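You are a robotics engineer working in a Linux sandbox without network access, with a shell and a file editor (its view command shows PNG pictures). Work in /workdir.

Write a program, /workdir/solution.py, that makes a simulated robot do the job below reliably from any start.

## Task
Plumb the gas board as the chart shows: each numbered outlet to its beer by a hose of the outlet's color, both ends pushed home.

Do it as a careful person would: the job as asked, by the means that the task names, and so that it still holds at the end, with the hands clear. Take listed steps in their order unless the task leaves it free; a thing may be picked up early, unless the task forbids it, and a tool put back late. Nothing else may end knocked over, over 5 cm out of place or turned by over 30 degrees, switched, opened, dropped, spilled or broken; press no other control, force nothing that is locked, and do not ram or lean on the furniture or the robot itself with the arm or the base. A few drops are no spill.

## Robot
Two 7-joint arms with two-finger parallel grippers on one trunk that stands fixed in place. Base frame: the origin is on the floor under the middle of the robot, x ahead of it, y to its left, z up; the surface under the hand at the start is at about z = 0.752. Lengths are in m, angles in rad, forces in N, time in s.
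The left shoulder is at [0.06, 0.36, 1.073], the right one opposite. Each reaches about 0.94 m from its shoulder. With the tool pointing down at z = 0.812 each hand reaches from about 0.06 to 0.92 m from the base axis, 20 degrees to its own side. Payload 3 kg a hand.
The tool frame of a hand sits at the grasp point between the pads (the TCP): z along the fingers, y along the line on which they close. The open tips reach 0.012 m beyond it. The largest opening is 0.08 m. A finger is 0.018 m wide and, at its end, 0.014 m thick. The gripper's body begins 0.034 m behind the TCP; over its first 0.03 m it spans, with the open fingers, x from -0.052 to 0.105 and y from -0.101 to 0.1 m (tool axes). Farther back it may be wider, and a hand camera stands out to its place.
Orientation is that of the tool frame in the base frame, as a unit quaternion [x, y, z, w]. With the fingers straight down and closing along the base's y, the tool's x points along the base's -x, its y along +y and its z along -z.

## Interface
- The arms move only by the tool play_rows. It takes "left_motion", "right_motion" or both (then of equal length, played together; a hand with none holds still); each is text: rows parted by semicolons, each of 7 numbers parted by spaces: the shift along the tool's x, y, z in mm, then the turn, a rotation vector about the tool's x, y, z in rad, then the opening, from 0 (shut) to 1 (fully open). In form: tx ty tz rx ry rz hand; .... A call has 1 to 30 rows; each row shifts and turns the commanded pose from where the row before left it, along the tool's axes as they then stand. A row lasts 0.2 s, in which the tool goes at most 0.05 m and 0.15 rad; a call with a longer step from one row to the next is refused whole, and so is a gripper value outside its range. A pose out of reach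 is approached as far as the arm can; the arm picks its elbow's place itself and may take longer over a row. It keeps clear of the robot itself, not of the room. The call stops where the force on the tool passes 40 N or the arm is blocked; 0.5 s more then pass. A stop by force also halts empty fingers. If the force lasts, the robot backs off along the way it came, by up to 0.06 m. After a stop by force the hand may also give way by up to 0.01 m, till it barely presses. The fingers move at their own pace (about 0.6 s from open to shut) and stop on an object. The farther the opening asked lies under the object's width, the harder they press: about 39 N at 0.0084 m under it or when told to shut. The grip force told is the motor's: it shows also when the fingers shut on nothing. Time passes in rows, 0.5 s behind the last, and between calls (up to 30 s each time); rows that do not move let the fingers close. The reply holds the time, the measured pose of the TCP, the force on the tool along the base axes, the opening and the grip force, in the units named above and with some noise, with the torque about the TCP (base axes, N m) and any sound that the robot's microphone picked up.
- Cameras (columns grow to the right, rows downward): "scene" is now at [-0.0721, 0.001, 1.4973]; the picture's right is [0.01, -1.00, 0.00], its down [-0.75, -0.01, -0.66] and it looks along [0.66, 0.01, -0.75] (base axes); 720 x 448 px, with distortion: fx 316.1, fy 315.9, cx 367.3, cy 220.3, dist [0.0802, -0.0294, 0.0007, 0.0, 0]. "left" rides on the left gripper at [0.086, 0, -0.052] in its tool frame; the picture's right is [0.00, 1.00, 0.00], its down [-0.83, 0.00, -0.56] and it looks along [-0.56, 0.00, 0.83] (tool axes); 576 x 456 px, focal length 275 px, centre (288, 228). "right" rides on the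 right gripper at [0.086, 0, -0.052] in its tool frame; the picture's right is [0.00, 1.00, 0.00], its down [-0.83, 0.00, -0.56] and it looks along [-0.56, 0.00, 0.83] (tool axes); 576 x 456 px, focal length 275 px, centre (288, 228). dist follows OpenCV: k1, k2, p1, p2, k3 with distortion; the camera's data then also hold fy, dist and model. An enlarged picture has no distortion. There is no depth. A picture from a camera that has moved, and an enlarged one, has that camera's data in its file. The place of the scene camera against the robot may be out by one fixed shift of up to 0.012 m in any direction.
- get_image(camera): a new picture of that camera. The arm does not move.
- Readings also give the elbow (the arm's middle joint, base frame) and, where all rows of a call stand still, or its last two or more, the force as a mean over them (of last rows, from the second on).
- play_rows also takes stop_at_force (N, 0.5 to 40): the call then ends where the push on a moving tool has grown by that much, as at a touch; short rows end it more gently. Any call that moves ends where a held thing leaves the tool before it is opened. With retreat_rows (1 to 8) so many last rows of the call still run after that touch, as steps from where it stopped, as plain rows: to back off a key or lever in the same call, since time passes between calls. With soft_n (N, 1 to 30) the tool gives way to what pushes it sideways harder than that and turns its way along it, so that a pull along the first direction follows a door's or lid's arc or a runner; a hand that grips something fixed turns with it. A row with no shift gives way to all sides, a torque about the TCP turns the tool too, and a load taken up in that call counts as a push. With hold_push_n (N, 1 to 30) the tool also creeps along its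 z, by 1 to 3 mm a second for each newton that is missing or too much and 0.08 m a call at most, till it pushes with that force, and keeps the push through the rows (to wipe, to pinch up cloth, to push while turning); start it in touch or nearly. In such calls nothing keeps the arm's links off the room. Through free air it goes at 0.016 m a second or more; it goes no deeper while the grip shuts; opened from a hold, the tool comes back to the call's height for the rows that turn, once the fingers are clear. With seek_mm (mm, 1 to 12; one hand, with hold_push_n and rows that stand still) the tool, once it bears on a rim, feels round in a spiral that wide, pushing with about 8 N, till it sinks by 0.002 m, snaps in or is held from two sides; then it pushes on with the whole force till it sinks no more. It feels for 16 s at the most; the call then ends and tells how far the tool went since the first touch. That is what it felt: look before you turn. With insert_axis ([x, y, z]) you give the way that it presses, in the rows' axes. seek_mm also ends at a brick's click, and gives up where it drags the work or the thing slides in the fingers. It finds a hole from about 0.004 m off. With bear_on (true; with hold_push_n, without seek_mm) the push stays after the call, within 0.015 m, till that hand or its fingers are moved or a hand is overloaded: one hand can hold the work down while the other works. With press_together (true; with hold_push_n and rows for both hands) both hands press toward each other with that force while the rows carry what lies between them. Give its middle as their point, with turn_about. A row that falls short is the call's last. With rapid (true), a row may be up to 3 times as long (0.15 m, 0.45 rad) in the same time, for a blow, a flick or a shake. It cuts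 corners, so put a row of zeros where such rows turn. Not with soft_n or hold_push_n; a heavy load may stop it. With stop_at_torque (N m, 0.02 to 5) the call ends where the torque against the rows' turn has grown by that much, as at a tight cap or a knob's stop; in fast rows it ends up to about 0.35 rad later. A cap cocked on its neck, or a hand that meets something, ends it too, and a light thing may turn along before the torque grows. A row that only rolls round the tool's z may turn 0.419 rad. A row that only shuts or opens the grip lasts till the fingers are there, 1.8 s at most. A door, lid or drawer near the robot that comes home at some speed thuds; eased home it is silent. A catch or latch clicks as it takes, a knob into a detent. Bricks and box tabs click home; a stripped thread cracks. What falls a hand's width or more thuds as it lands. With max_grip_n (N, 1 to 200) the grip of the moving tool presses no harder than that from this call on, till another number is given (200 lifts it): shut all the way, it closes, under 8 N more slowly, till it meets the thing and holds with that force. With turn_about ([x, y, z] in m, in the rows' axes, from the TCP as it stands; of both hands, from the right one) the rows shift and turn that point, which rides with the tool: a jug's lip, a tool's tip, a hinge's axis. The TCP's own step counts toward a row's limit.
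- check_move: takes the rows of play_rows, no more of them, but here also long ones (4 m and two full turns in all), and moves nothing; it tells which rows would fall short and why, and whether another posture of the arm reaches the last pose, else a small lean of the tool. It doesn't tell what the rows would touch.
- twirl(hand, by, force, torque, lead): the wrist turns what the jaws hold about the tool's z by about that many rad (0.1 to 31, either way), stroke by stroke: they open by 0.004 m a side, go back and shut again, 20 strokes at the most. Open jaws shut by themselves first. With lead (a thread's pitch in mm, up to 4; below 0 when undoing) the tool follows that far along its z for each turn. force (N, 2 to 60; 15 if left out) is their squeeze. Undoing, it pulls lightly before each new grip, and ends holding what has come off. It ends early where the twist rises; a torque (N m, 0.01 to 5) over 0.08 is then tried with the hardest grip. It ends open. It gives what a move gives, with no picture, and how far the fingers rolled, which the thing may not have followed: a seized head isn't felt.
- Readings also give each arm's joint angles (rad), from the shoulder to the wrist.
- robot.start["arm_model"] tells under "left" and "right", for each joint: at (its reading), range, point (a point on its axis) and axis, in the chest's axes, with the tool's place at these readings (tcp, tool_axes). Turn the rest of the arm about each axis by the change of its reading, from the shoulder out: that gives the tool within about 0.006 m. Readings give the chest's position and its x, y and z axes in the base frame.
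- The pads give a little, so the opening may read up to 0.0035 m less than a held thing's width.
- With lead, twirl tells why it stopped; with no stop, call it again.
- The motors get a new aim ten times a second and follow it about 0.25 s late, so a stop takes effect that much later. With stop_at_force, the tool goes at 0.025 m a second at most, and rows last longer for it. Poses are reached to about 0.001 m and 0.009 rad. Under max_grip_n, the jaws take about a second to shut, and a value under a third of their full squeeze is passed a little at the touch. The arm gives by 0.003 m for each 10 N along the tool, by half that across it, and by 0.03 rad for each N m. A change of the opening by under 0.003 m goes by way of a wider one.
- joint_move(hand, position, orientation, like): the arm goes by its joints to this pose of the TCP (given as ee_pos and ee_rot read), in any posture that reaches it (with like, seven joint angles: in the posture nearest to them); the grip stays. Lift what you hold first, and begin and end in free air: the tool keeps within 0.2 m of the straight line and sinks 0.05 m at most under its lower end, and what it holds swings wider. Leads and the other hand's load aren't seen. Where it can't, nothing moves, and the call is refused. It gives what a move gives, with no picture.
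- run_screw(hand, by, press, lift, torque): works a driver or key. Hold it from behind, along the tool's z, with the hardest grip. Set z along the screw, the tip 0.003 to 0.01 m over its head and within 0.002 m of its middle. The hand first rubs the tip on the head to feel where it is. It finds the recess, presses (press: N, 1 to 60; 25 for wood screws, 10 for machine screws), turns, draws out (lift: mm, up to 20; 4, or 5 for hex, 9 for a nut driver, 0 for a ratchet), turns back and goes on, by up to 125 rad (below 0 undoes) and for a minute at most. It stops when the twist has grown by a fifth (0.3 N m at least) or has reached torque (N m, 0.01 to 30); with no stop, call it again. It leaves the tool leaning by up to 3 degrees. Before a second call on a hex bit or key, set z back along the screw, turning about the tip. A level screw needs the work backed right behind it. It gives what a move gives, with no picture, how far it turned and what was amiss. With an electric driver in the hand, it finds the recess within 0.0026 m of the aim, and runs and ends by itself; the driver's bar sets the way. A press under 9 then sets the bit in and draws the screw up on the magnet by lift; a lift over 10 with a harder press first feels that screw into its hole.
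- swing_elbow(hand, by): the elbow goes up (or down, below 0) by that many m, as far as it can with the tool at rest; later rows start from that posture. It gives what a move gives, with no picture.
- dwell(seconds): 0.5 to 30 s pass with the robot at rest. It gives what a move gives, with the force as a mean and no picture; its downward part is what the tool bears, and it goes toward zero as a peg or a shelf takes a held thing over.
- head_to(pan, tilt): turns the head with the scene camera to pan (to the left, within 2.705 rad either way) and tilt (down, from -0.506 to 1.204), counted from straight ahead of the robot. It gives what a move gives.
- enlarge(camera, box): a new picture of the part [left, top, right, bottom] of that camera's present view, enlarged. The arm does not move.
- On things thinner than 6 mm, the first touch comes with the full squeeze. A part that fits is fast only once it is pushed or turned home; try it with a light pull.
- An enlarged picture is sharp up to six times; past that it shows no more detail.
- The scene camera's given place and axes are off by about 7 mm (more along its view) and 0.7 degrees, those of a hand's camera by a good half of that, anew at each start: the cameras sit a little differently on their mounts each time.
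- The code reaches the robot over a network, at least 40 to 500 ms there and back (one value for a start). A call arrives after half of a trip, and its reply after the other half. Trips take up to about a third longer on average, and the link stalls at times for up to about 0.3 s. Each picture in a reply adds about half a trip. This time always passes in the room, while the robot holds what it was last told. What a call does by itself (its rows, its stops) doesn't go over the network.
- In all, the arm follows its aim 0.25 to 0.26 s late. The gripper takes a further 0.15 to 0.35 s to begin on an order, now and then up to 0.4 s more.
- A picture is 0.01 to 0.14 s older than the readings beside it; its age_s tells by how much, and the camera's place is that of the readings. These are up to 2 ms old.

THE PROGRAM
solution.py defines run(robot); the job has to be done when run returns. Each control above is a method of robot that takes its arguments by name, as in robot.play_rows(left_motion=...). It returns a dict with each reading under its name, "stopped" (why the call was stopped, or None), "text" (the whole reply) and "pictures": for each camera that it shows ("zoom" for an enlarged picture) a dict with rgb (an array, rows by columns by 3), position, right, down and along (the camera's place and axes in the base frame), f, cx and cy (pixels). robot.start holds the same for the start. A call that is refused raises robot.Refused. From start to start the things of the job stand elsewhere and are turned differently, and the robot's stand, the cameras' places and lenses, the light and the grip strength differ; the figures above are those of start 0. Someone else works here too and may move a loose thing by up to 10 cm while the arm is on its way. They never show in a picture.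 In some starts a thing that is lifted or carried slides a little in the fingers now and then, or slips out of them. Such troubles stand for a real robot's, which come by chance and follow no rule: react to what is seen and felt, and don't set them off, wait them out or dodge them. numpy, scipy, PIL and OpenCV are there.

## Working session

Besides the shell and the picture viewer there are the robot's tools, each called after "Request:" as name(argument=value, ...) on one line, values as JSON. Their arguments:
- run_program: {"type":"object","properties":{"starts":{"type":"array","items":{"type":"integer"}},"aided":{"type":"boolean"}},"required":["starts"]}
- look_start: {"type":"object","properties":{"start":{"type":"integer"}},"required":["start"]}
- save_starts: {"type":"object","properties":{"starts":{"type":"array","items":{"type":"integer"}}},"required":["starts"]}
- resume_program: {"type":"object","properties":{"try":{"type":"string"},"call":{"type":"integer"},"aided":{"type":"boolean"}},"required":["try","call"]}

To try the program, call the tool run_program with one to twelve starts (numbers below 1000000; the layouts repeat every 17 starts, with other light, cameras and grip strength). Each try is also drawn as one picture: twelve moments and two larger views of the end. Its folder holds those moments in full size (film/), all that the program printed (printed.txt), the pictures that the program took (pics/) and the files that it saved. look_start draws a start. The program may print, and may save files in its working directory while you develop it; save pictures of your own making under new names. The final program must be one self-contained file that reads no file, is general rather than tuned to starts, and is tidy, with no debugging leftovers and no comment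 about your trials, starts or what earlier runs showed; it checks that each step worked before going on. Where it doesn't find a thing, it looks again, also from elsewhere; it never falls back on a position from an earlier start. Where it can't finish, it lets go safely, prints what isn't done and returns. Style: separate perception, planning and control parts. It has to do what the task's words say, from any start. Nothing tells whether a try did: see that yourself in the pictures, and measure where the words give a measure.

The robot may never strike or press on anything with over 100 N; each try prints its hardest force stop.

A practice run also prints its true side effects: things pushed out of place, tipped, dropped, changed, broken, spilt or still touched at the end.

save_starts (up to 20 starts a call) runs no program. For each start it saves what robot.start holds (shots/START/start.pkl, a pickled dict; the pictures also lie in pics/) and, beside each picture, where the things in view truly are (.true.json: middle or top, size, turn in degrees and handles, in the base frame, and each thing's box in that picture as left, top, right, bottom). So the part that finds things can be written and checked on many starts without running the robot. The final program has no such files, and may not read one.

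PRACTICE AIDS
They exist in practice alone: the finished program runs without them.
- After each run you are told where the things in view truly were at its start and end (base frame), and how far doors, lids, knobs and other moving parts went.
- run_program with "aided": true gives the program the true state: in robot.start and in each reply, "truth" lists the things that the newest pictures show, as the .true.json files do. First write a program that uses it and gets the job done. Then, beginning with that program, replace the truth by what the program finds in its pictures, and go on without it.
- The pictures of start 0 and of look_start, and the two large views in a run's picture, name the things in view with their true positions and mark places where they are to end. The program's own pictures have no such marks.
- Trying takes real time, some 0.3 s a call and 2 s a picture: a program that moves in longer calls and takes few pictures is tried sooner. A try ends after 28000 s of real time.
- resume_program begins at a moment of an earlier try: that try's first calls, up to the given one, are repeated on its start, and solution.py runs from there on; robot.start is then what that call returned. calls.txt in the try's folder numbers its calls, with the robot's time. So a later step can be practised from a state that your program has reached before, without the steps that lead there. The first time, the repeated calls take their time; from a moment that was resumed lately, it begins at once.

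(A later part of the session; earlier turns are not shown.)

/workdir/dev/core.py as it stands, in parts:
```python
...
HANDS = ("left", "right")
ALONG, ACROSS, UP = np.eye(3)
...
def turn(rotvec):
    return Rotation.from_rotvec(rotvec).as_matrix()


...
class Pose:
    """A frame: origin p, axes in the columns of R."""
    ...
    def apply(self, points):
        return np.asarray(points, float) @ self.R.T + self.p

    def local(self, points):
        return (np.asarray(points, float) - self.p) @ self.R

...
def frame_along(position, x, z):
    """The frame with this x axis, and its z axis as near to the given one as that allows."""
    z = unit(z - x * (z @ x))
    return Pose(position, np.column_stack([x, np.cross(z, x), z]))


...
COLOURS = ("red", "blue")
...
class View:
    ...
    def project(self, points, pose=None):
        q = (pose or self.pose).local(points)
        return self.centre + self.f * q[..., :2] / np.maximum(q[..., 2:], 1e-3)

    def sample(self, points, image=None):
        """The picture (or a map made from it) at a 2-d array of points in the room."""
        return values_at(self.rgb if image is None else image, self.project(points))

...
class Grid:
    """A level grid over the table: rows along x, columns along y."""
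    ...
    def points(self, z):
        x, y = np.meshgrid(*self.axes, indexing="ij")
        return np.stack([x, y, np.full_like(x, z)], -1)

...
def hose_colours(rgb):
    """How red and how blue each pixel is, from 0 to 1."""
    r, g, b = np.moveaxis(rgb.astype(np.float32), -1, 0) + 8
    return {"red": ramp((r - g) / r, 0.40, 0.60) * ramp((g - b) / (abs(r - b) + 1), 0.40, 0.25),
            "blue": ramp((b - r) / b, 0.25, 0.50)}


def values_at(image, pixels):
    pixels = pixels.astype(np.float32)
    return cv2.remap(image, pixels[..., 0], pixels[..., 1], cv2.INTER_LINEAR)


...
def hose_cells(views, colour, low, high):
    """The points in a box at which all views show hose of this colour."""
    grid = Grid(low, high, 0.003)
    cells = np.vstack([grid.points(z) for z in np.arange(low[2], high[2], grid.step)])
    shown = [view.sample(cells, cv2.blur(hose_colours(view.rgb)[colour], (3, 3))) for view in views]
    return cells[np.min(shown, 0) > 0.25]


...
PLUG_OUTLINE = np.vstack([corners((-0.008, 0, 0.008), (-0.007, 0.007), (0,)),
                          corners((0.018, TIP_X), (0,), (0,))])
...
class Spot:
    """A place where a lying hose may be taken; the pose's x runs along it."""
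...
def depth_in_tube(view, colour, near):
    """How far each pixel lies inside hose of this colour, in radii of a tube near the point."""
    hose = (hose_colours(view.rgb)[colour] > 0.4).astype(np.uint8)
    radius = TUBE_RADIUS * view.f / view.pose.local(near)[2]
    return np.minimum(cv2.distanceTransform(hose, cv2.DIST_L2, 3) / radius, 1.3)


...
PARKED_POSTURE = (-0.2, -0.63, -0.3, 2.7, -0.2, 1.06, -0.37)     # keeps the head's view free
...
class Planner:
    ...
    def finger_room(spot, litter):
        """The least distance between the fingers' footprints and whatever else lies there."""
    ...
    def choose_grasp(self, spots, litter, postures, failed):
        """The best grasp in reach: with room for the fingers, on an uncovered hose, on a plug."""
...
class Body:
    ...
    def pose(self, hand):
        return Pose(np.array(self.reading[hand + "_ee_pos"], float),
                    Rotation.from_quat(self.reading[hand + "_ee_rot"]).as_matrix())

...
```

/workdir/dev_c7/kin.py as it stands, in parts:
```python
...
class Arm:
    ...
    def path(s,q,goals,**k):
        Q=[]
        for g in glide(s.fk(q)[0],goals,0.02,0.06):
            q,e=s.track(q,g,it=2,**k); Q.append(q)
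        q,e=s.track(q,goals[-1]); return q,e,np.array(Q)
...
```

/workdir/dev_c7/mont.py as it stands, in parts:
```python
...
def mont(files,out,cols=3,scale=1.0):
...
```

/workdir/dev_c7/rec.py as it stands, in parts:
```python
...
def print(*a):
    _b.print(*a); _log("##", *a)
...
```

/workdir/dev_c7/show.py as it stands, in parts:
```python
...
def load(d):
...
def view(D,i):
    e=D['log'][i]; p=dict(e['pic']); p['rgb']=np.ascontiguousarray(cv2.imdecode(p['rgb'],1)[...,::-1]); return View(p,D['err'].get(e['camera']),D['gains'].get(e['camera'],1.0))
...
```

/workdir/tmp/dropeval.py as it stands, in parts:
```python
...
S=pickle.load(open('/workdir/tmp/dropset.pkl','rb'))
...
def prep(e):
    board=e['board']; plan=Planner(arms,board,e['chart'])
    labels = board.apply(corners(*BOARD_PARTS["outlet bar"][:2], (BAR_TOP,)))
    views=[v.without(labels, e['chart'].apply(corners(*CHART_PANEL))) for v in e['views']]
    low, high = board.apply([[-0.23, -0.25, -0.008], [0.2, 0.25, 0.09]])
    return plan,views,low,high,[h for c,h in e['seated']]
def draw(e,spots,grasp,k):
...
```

View /workdir/tmp/m.png

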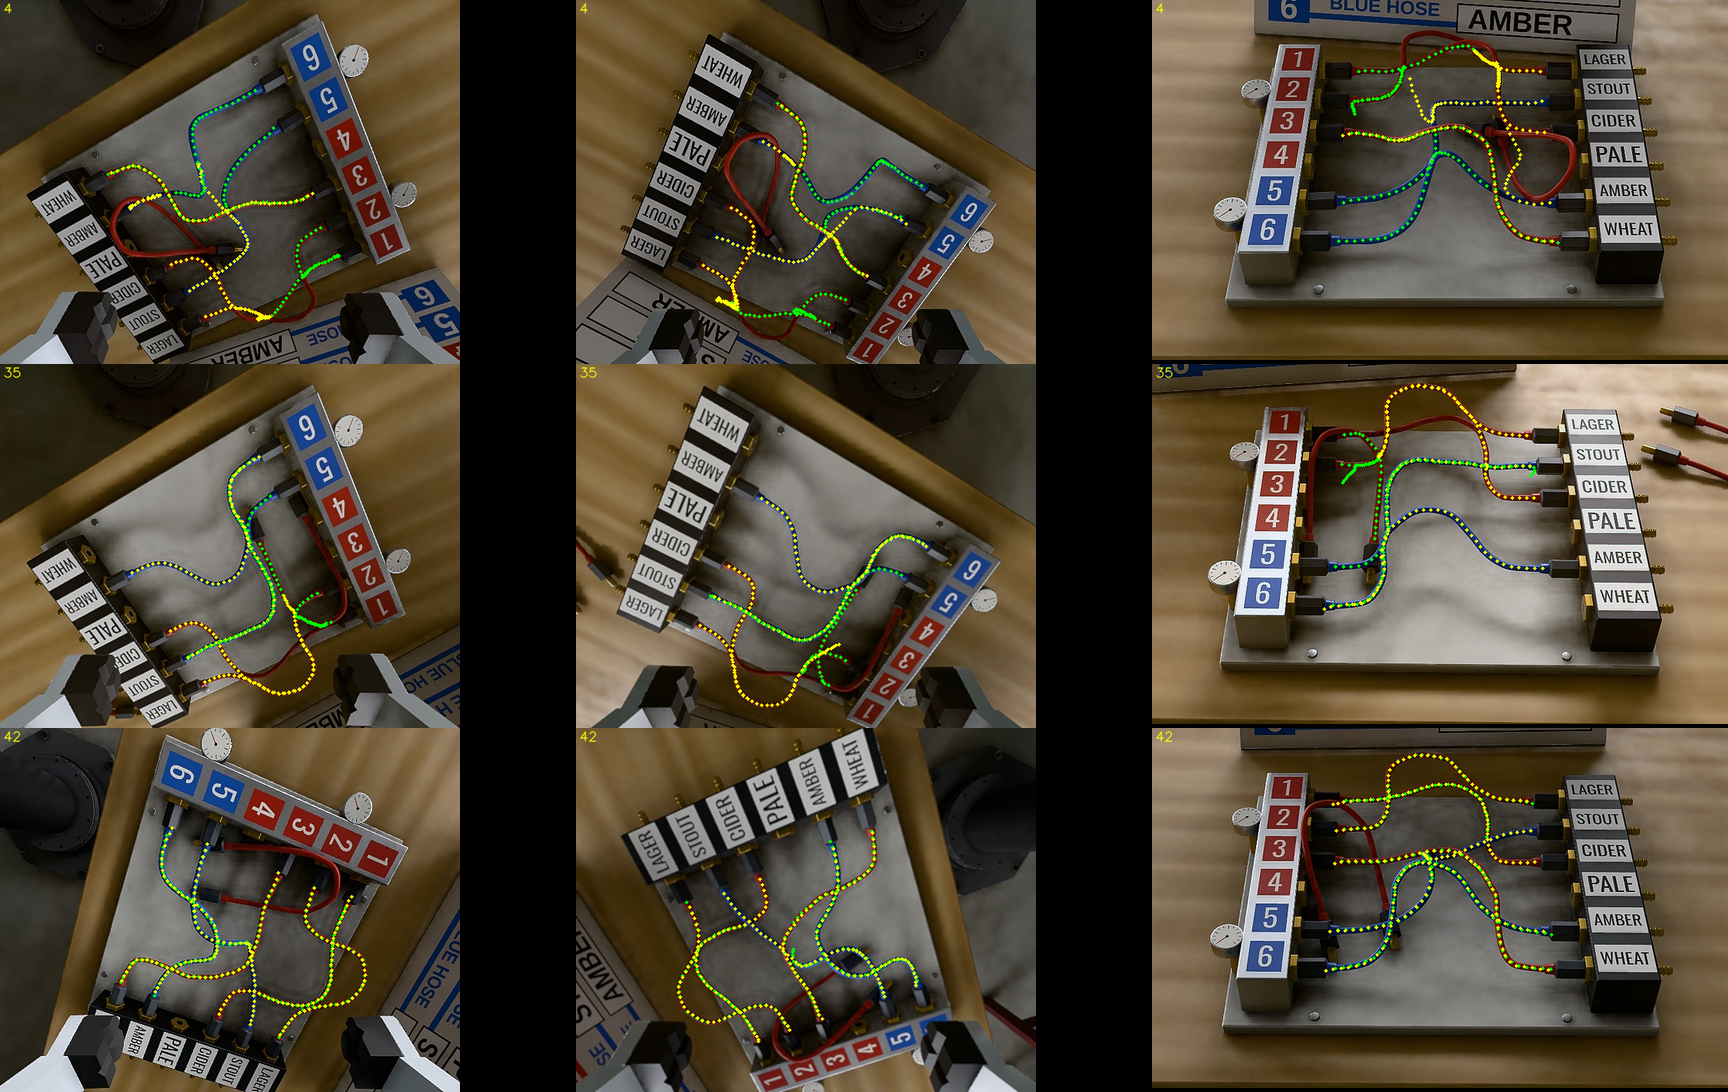

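```bash
cd /workdir; cat > tmp/fresh1.py <<'E'
import sys; sys.path.insert(0,'/workdir/tmp')
from dropeval import *
_D={}
def before_of(e):
    if e['run'] not in _D: _D.clear(); _D[e['run']]=load(e['run'])
    D=_D[e['run']]; L=D['log']
    j=max(k for k in range(e['i']) if 'fetch_hose/look_from' in L[k]['tag'] and any('search_from_head' in L[m]['tag'] for m in range(max(k-2,0),k)) )
    j=max(k for k in range(j) if 'check_sockets/look_at_board' in L[k]['tag'] or 'study_chart/look_at_board' in L[k]['tag'])
    return view(D,j)
def straight_stretches(points):
    tree, poses = cKDTree(points), []
    for seed in points[::6]:
        near = points[tree.query_ball_point(seed, 0.012)]
        middle = near.mean(0)
        if len(near) > 20 and all(np.linalg.norm(middle - pose.p) > 0.008 for pose in poses):
            spreads, ways = np.linalg.eigh(np.cov(near.T))
            if spreads[1] < 0.003 ** 2 and spreads[2] > 0.0055 ** 2:
                poses.append(frame_along(middle, ways[:, 2], UP))
    return poses
def fresh(views,before,colour,low,high):
    cells=hose_cells(views,colour,low,high)
    if not len(cells): return cells,[]
    width=int(0.012*before.f/before.pose.local((low+high)/2)[2])
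    old=ndimage.maximum_filter(hose_colours(before.rgb)[colour],width)
    old[:3]=old[-3:]=1; old[:,:3]=old[:,-3:]=1
    px=np.clip(before.project(cells),0,np.array(old.shape[::-1])-1)
    new=cells[values_at(old,px[None])[0]<0.25]
    if not len(new): return new,[]
    return new,[p for p in straight_stretches(new)]
if __name__=='__main__':
    ims=[]
    for k in map(int,sys.argv[1].split(',')):
        e=S[k]; plan,views,low,high,seated=prep(e); t=time.time(); before=before_of(e)
        low, high = e['board'].apply([[-0.23, -0.22, -0.008], [0.2, 0.22, 0.09]])
        spots=[]; litter=[p.apply(PLUG_OUTLINE) for p in seated]; news=[]
        for c in COLOURS:
            new,poses=fresh(views,before,c,low,high); litter.append(hose_cells(views,c,low,high)); news.append(new)
            spots+=[Spot(p,c,False,True,0.15) for p in poses]
        litter=np.vstack(litter)
        g=plan.choose_grasp(spots,litter,{h:np.array(PARKED_POSTURE) for h in HANDS},[])
        print(k,[len(n) for n in news],len(spots),[round(plan.finger_room(s,litter)*1000) for s in spots],g and (g.hand,np.round(g.spot.pose.p,3),np.round(g.spot.pose.R[:,0],2)),flush=True)
        ims+=draw(e,spots,g,k)
    mont(ims,'/workdir/tmp/m.png',3,0.8)
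E
python3 tmp/fresh1.py 1,8,11,13,16,25,28,31,33,45,46,47,48,20,21,2,9; python3 tmp/fresh1.py 4,6,35,40,41
```

```text
1 [0, 1677] 5 [0, 0, 0, 0, 1] None
8 [0, 809] 3 [0, 0, 0] None
11 [665, 140] 4 [15, 0, 0, 0] ('left', array([ 0.495, -0.068,  0.807]), array([-0.96, -0.18,  0.19]))
13 [1243, 0] 0 [] None
16 [0, 1566] 2 [0, 0] None
25 [484, 0] 2 [0, 0] None
28 [776, 0] 5 [11, 5, 0, 3, 0] ('left', array([ 0.592, -0.093,  0.772]), array([-0.99,  0.01, -0.11]))
31 [695, 0] 0 [] None
33 [1159, 95] 0 [] None
45 [650, 2] 8 [0, 9, 0, 5, 0, 18, 0, 0] ('left', array([0.552, 0.042, 0.764]), array([-0.58,  0.81,  0.11]))
46 [680, 1] 1 [0] None
47 [729, 0] 3 [0, 0, 0] None
48 [947, 14] 0 [] None
20 [0, 0] 0 [] None
21 [0, 0] 0 [] None
2 [0, 0] 0 [] None
9 [0, 0] 0 [] None
4 [1346, 0] 2 [0, 0] None
6 [946, 0] 2 [0, 0] None
35 [865, 0] 2 [0, 0] None
40 [1208, 0] 2 [1, 0] None
41 [963, 0] 1 [0] None
```

View /workdir/tmp/m.png

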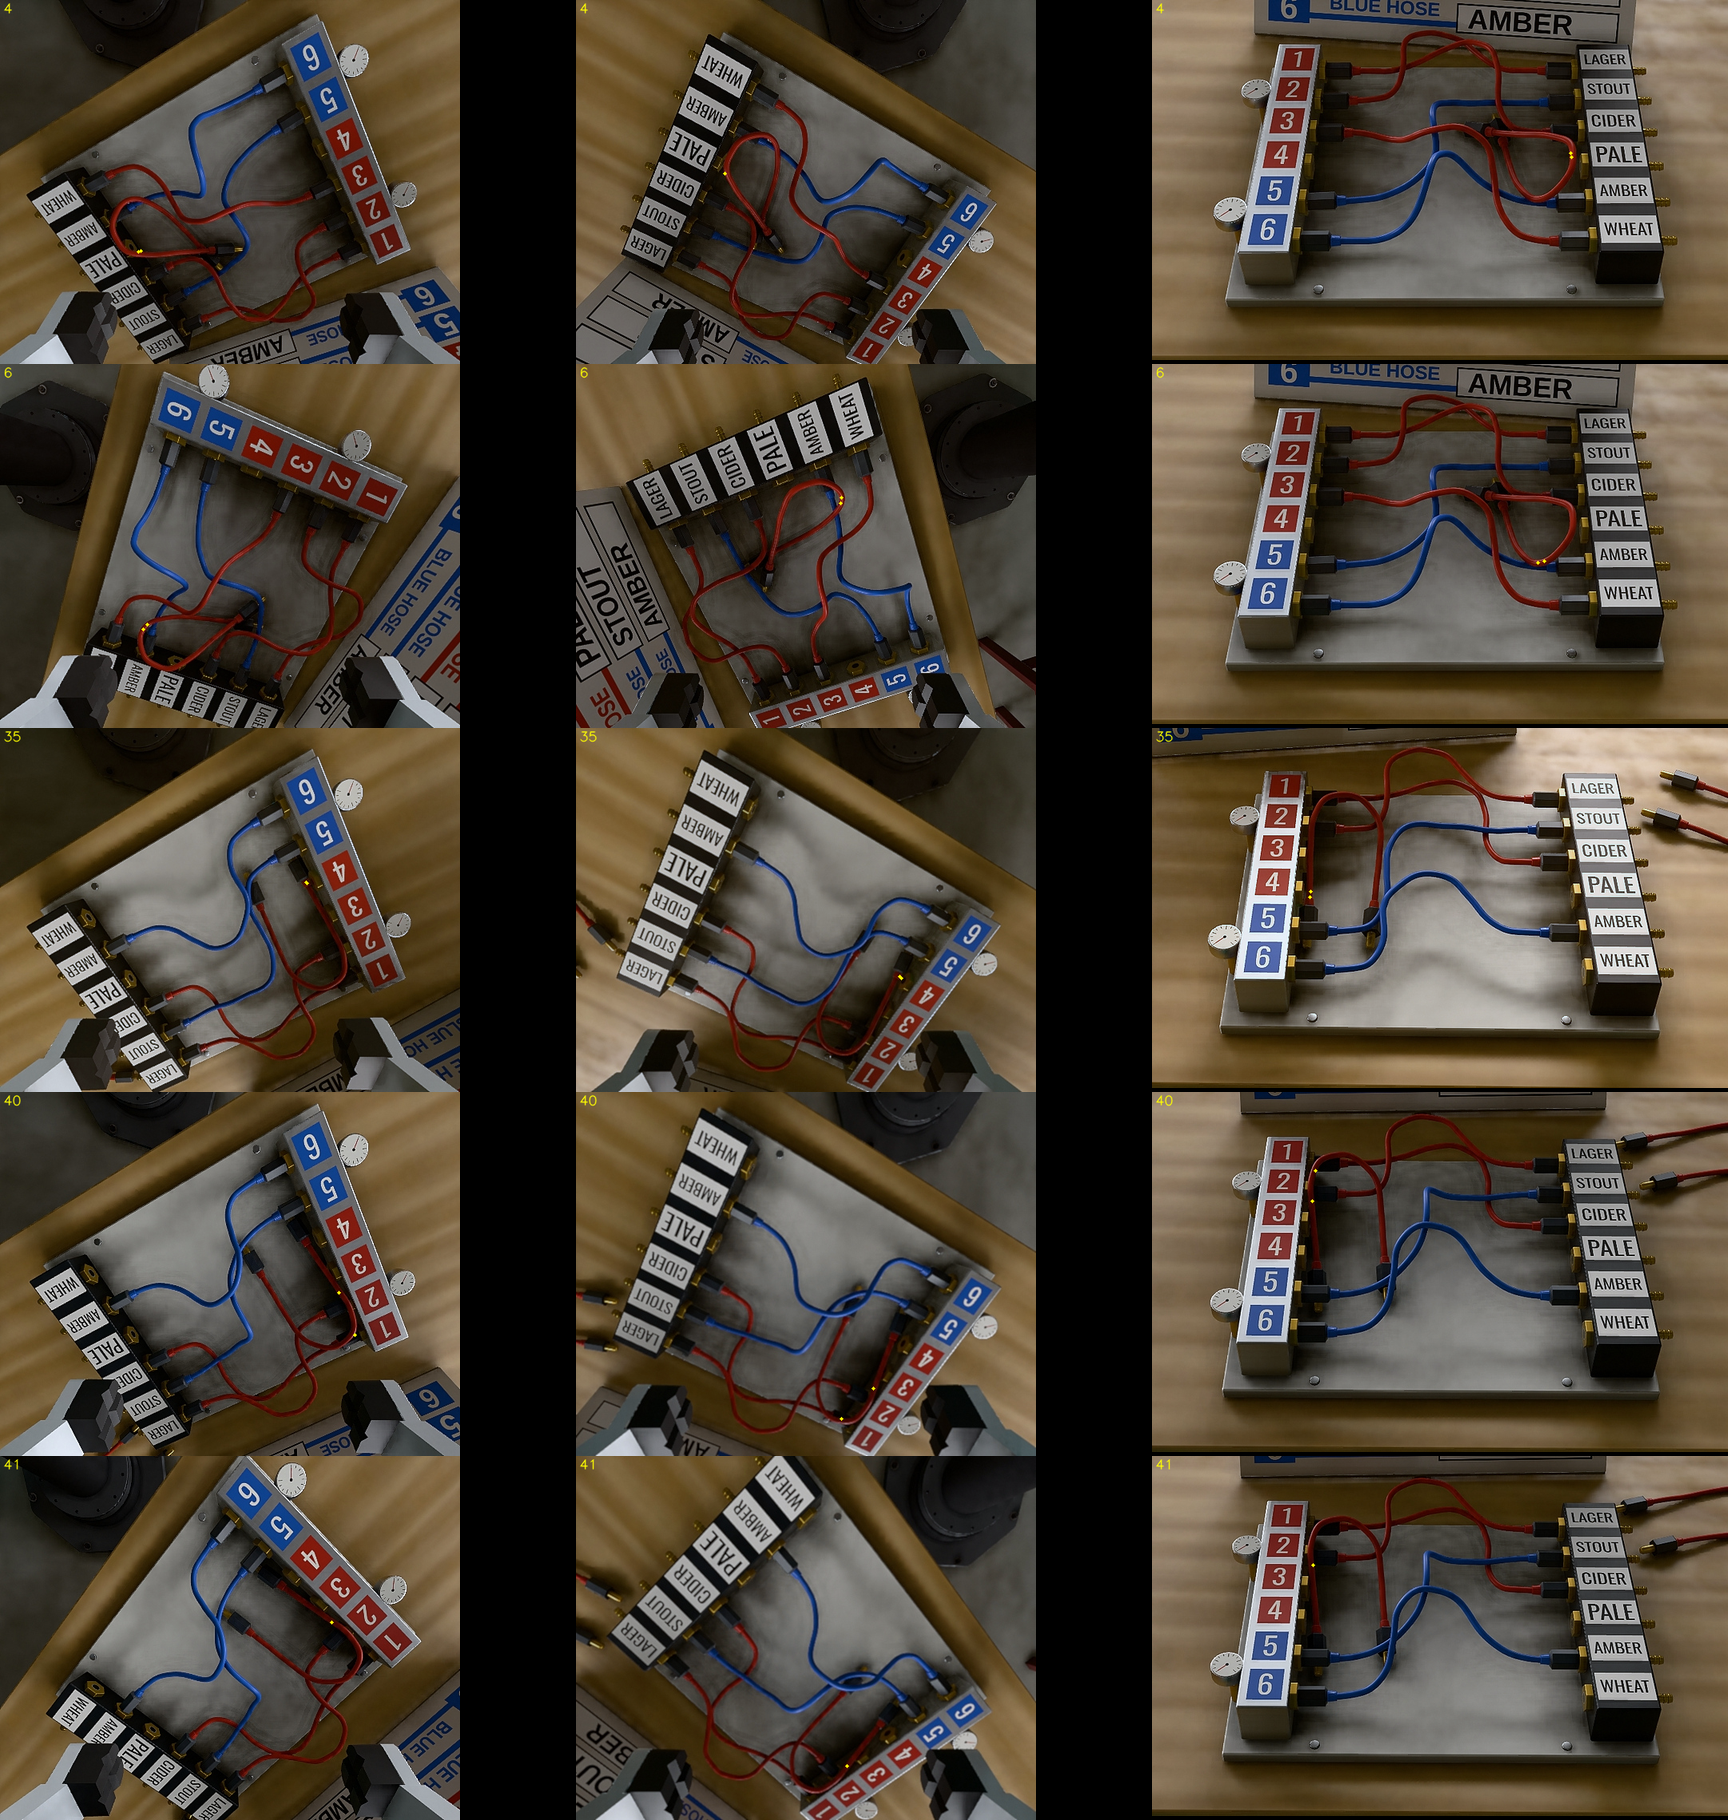

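```bash
cd /workdir; cat > tmp/fresh2.py <<'E'
import sys; sys.path.insert(0,'/workdir/tmp')
from fresh1 import *
def directions(rises):
    return np.array([turn(UP * heading) @ turn(-ACROSS * rise) for rise in np.arange(*rises, 0.22)
                     for heading in np.arange(0, 2 * np.pi, 0.22 / np.cos(rise))])
def fresh(views,before,colour,low,high):
    middle=(low+high)/2
    depths=[depth_in_tube(v,colour,middle) for v in views]
    def inside(points): return np.min([v.sample(points,d) for v,d in zip(views,depths)],0)
    grid = Grid(low, high, 0.002)
    cells = np.vstack([grid.points(z) for z in np.arange(low[2], high[2], grid.step)])
    cores=cells[inside(cells)>CORE]
    if not len(cores): return cores,[]
    width=int(0.012*before.f/before.pose.local(middle)[2])
    old=ndimage.maximum_filter(hose_colours(before.rgb)[colour],width)
    old[:3]=old[-3:]=1; old[:,:3]=old[:,-3:]=1
    px=np.clip(before.project(cores),0,np.array(old.shape[::-1])-1)
    new=cores[values_at(old,px[None])[0]<0.25]
    if not len(new): return cores,[]
    axes=directions((0,0.7))
    sc=np.mean([inside(new[:,None]+x*axes[:,:,0]) for x in np.linspace(-0.014,0.014,7)],0)
    poses=[]
    while sc.max()>THR:
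        n,k=np.unravel_index(sc.argmax(),sc.shape)
        poses.append(Pose(new[n],axes[k])); sc[np.linalg.norm(new-new[n],axis=1)<0.009]=0
    return cores,poses
CORE,THR=0.4,0.6
if __name__=='__main__':
    ims=[]
    for k in map(int,sys.argv[1].split(',')):
        e=S[k]; plan,views,low,high,seated=prep(e); before=before_of(e); t=time.time()
        low, high = e['board'].apply([[-0.23, -0.22, -0.008], [0.2, 0.22, 0.09]])
        spots=[]; litter=[p.apply(PLUG_OUTLINE) for p in seated]; news=[]
        for c in COLOURS:
            new,poses=fresh(views,before,c,low,high); litter.append(new); news.append(len(poses))
            spots+=[Spot(p,c,False,True,0.15) for p in poses]
        litter=np.vstack(litter); t1=time.time()
        g=plan.choose_grasp(spots,litter,{h:np.array(PARKED_POSTURE) for h in HANDS},[])
        print(k,round(t1-t,1),news,len(spots),[round(plan.finger_room(s,litter)*1000) for s in spots],g and (g.hand,np.round(g.spot.pose.p,3),np.round(g.spot.pose.R[:,0],2)),flush=True)
        ims+=draw(e,spots,g,k)
    mont(ims,'/workdir/tmp/m.png',3,0.8)
E
python3 tmp/fresh2.py 1,8,11,13,16,25,28,31,33,45,46,47,48,20,21,2,9; python3 tmp/fresh2.py 4,6,35,40,41
```

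```text
1 4.2 [0, 34] 34 [0, 15, 0, 15, 0, 3, 11, 13, 0, 17, 0, 0, 0, 0, 17, 9, 0, 0, 0, 0, 0, 0, 15, 3, 0, 1, 2, 13, 0, 0, 4, 0, 10, 0] ('left', array([0.622, 0.076, 0.762]), array([-0.88,  0.41,  0.22]))
8 2.2 [0, 15] 15 [20, 0, 0, 0, 19, 1, 7, 20, 11, 0, 9, 4, 4, 20, 5] ('left', array([ 0.633, -0.012,  0.794]), array([-0.99, -0.16,  0.  ]))
11 1.4 [11, 1] 12 [0, 16, 13, 5, 7, 0, 0, 20, 0, 0, 0, 16] ('left', array([ 0.479, -0.07 ,  0.806]), array([-0.99, -0.16,  0.  ]))
13 1.9 [18, 0] 18 [0, 13, 13, 7, 0, 20, 11, 0, 20, 0, 13, 0, 0, 3, 3, 0, 6, 16] ('left', array([ 0.602, -0.07 ,  0.772]), array([ 0.96, -0.19,  0.22]))
16 2.3 [0, 32] 32 [0, 0, 0, 0, 0, 0, 0, 0, 0, 0, 0, 0, 3, 0, 0, 0, 0, 0, 0, 0, 0, 0, 0, 0, 0, 0, 0, 0, 0, 1, 0, 0] ('left', array([0.66 , 0.032, 0.784]), array([0.98, 0.  , 0.22]))
25 3.4 [12, 0] 12 [16, 20, 0, 0, 7, 0, 1, 0, 1, 0, 0, 11] ('left', array([0.631, 0.011, 0.802]), array([0.8 , 0.42, 0.43]))
28 1.7 [12, 0] 12 [20, 20, 1, 1, 20, 20, 20, 0, 0, 20, 20, 0] ('left', array([ 0.51 , -0.077,  0.762]), array([-0.95,  0.2 ,  0.22]))
31 2.4 [8, 0] 8 [20, 7, 0, 3, 0, 20, 0, 0] None
33 2.8 [18, 1] 19 [0, 0, 0, 0, 0, 0, 0, 0, 0, 0, 0, 0, 0, 0, 0, 0, 0, 0, 0] None
45 3.9 [14, 0] 14 [20, 0, 13, 0, 0, 20, 0, 0, 14, 6, 0, 0, 6, 0] ('left', array([0.556, 0.037, 0.764]), array([-0.62,  0.76,  0.22]))
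46 1.8 [11, 0] 11 [13, 0, 0, 3, 0, 0, 0, 0, 0, 17, 0] ('left', array([ 0.598, -0.069,  0.778]), array([ 0.96, -0.19,  0.22]))
47 2.0 [18, 0] 18 [16, 17, 20, 0, 0, 19, 20, 20, 17, 0, 0, 3, 0, 0, 0, 0, 0, 0] ('left', array([0.631, 0.069, 0.778]), array([-0.81,  0.41,  0.43]))
48 3.2 [22, 0] 22 [0, 0, 0, 0, 0, 0, 0, 0, 7, 0, 0, 0, 0, 9, 0, 0, 0, 0, 0, 0, 0, 0] ('left', array([0.529, 0.077, 0.808]), array([-0.01,  0.98,  0.22]))
20 5.5 [0, 0] 0 [] None
21 5.5 [0, 0] 0 [] None
2 4.4 [0, 0] 0 [] None
9 3.2 [0, 0] 0 [] None
4 23.3 [28, 0] 28 [0, 0, 0, 0, 0, 0, 6, 0, 0, 0, 0, 17, 4, 0, 0, 0, 0, 0, 15, 0, 0, 0, 0, 0, 0, 0, 0, 0] ('left', array([ 0.546, -0.086,  0.812]), array([ 0.7 , -0.58,  0.43]))
6 3.0 [20, 0] 20 [11, 8, 0, 0, 0, 0, 0, 0, 0, 1, 16, 3, 20, 0, 0, 7, 0, 8, 0, 0] ('left', array([ 0.546, -0.086,  0.812]), array([ 0.7 , -0.58,  0.43]))
35 7.7 [14, 0] 14 [20, 20, 20, 0, 0, 0, 0, 0, 0, 0, 0, 0, 0, 0] None
40 13.3 [21, 0] 21 [20, 20, 20, 20, 20, 2, 20, 20, 14, 0, 17, 20, 13, 0, 0, 3, 11, 4, 0, 0, 0] ('left', array([0.613, 0.023, 0.77 ]), array([-0.99, -0.16,  0.  ]))
41 4.0 [18, 0] 18 [11, 20, 20, 2, 20, 20, 14, 0, 17, 0, 20, 15, 19, 11, 0, 0, 0, 20] ('left', array([0.613, 0.023, 0.77 ]), array([-0.99, -0.16,  0.  ]))
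```

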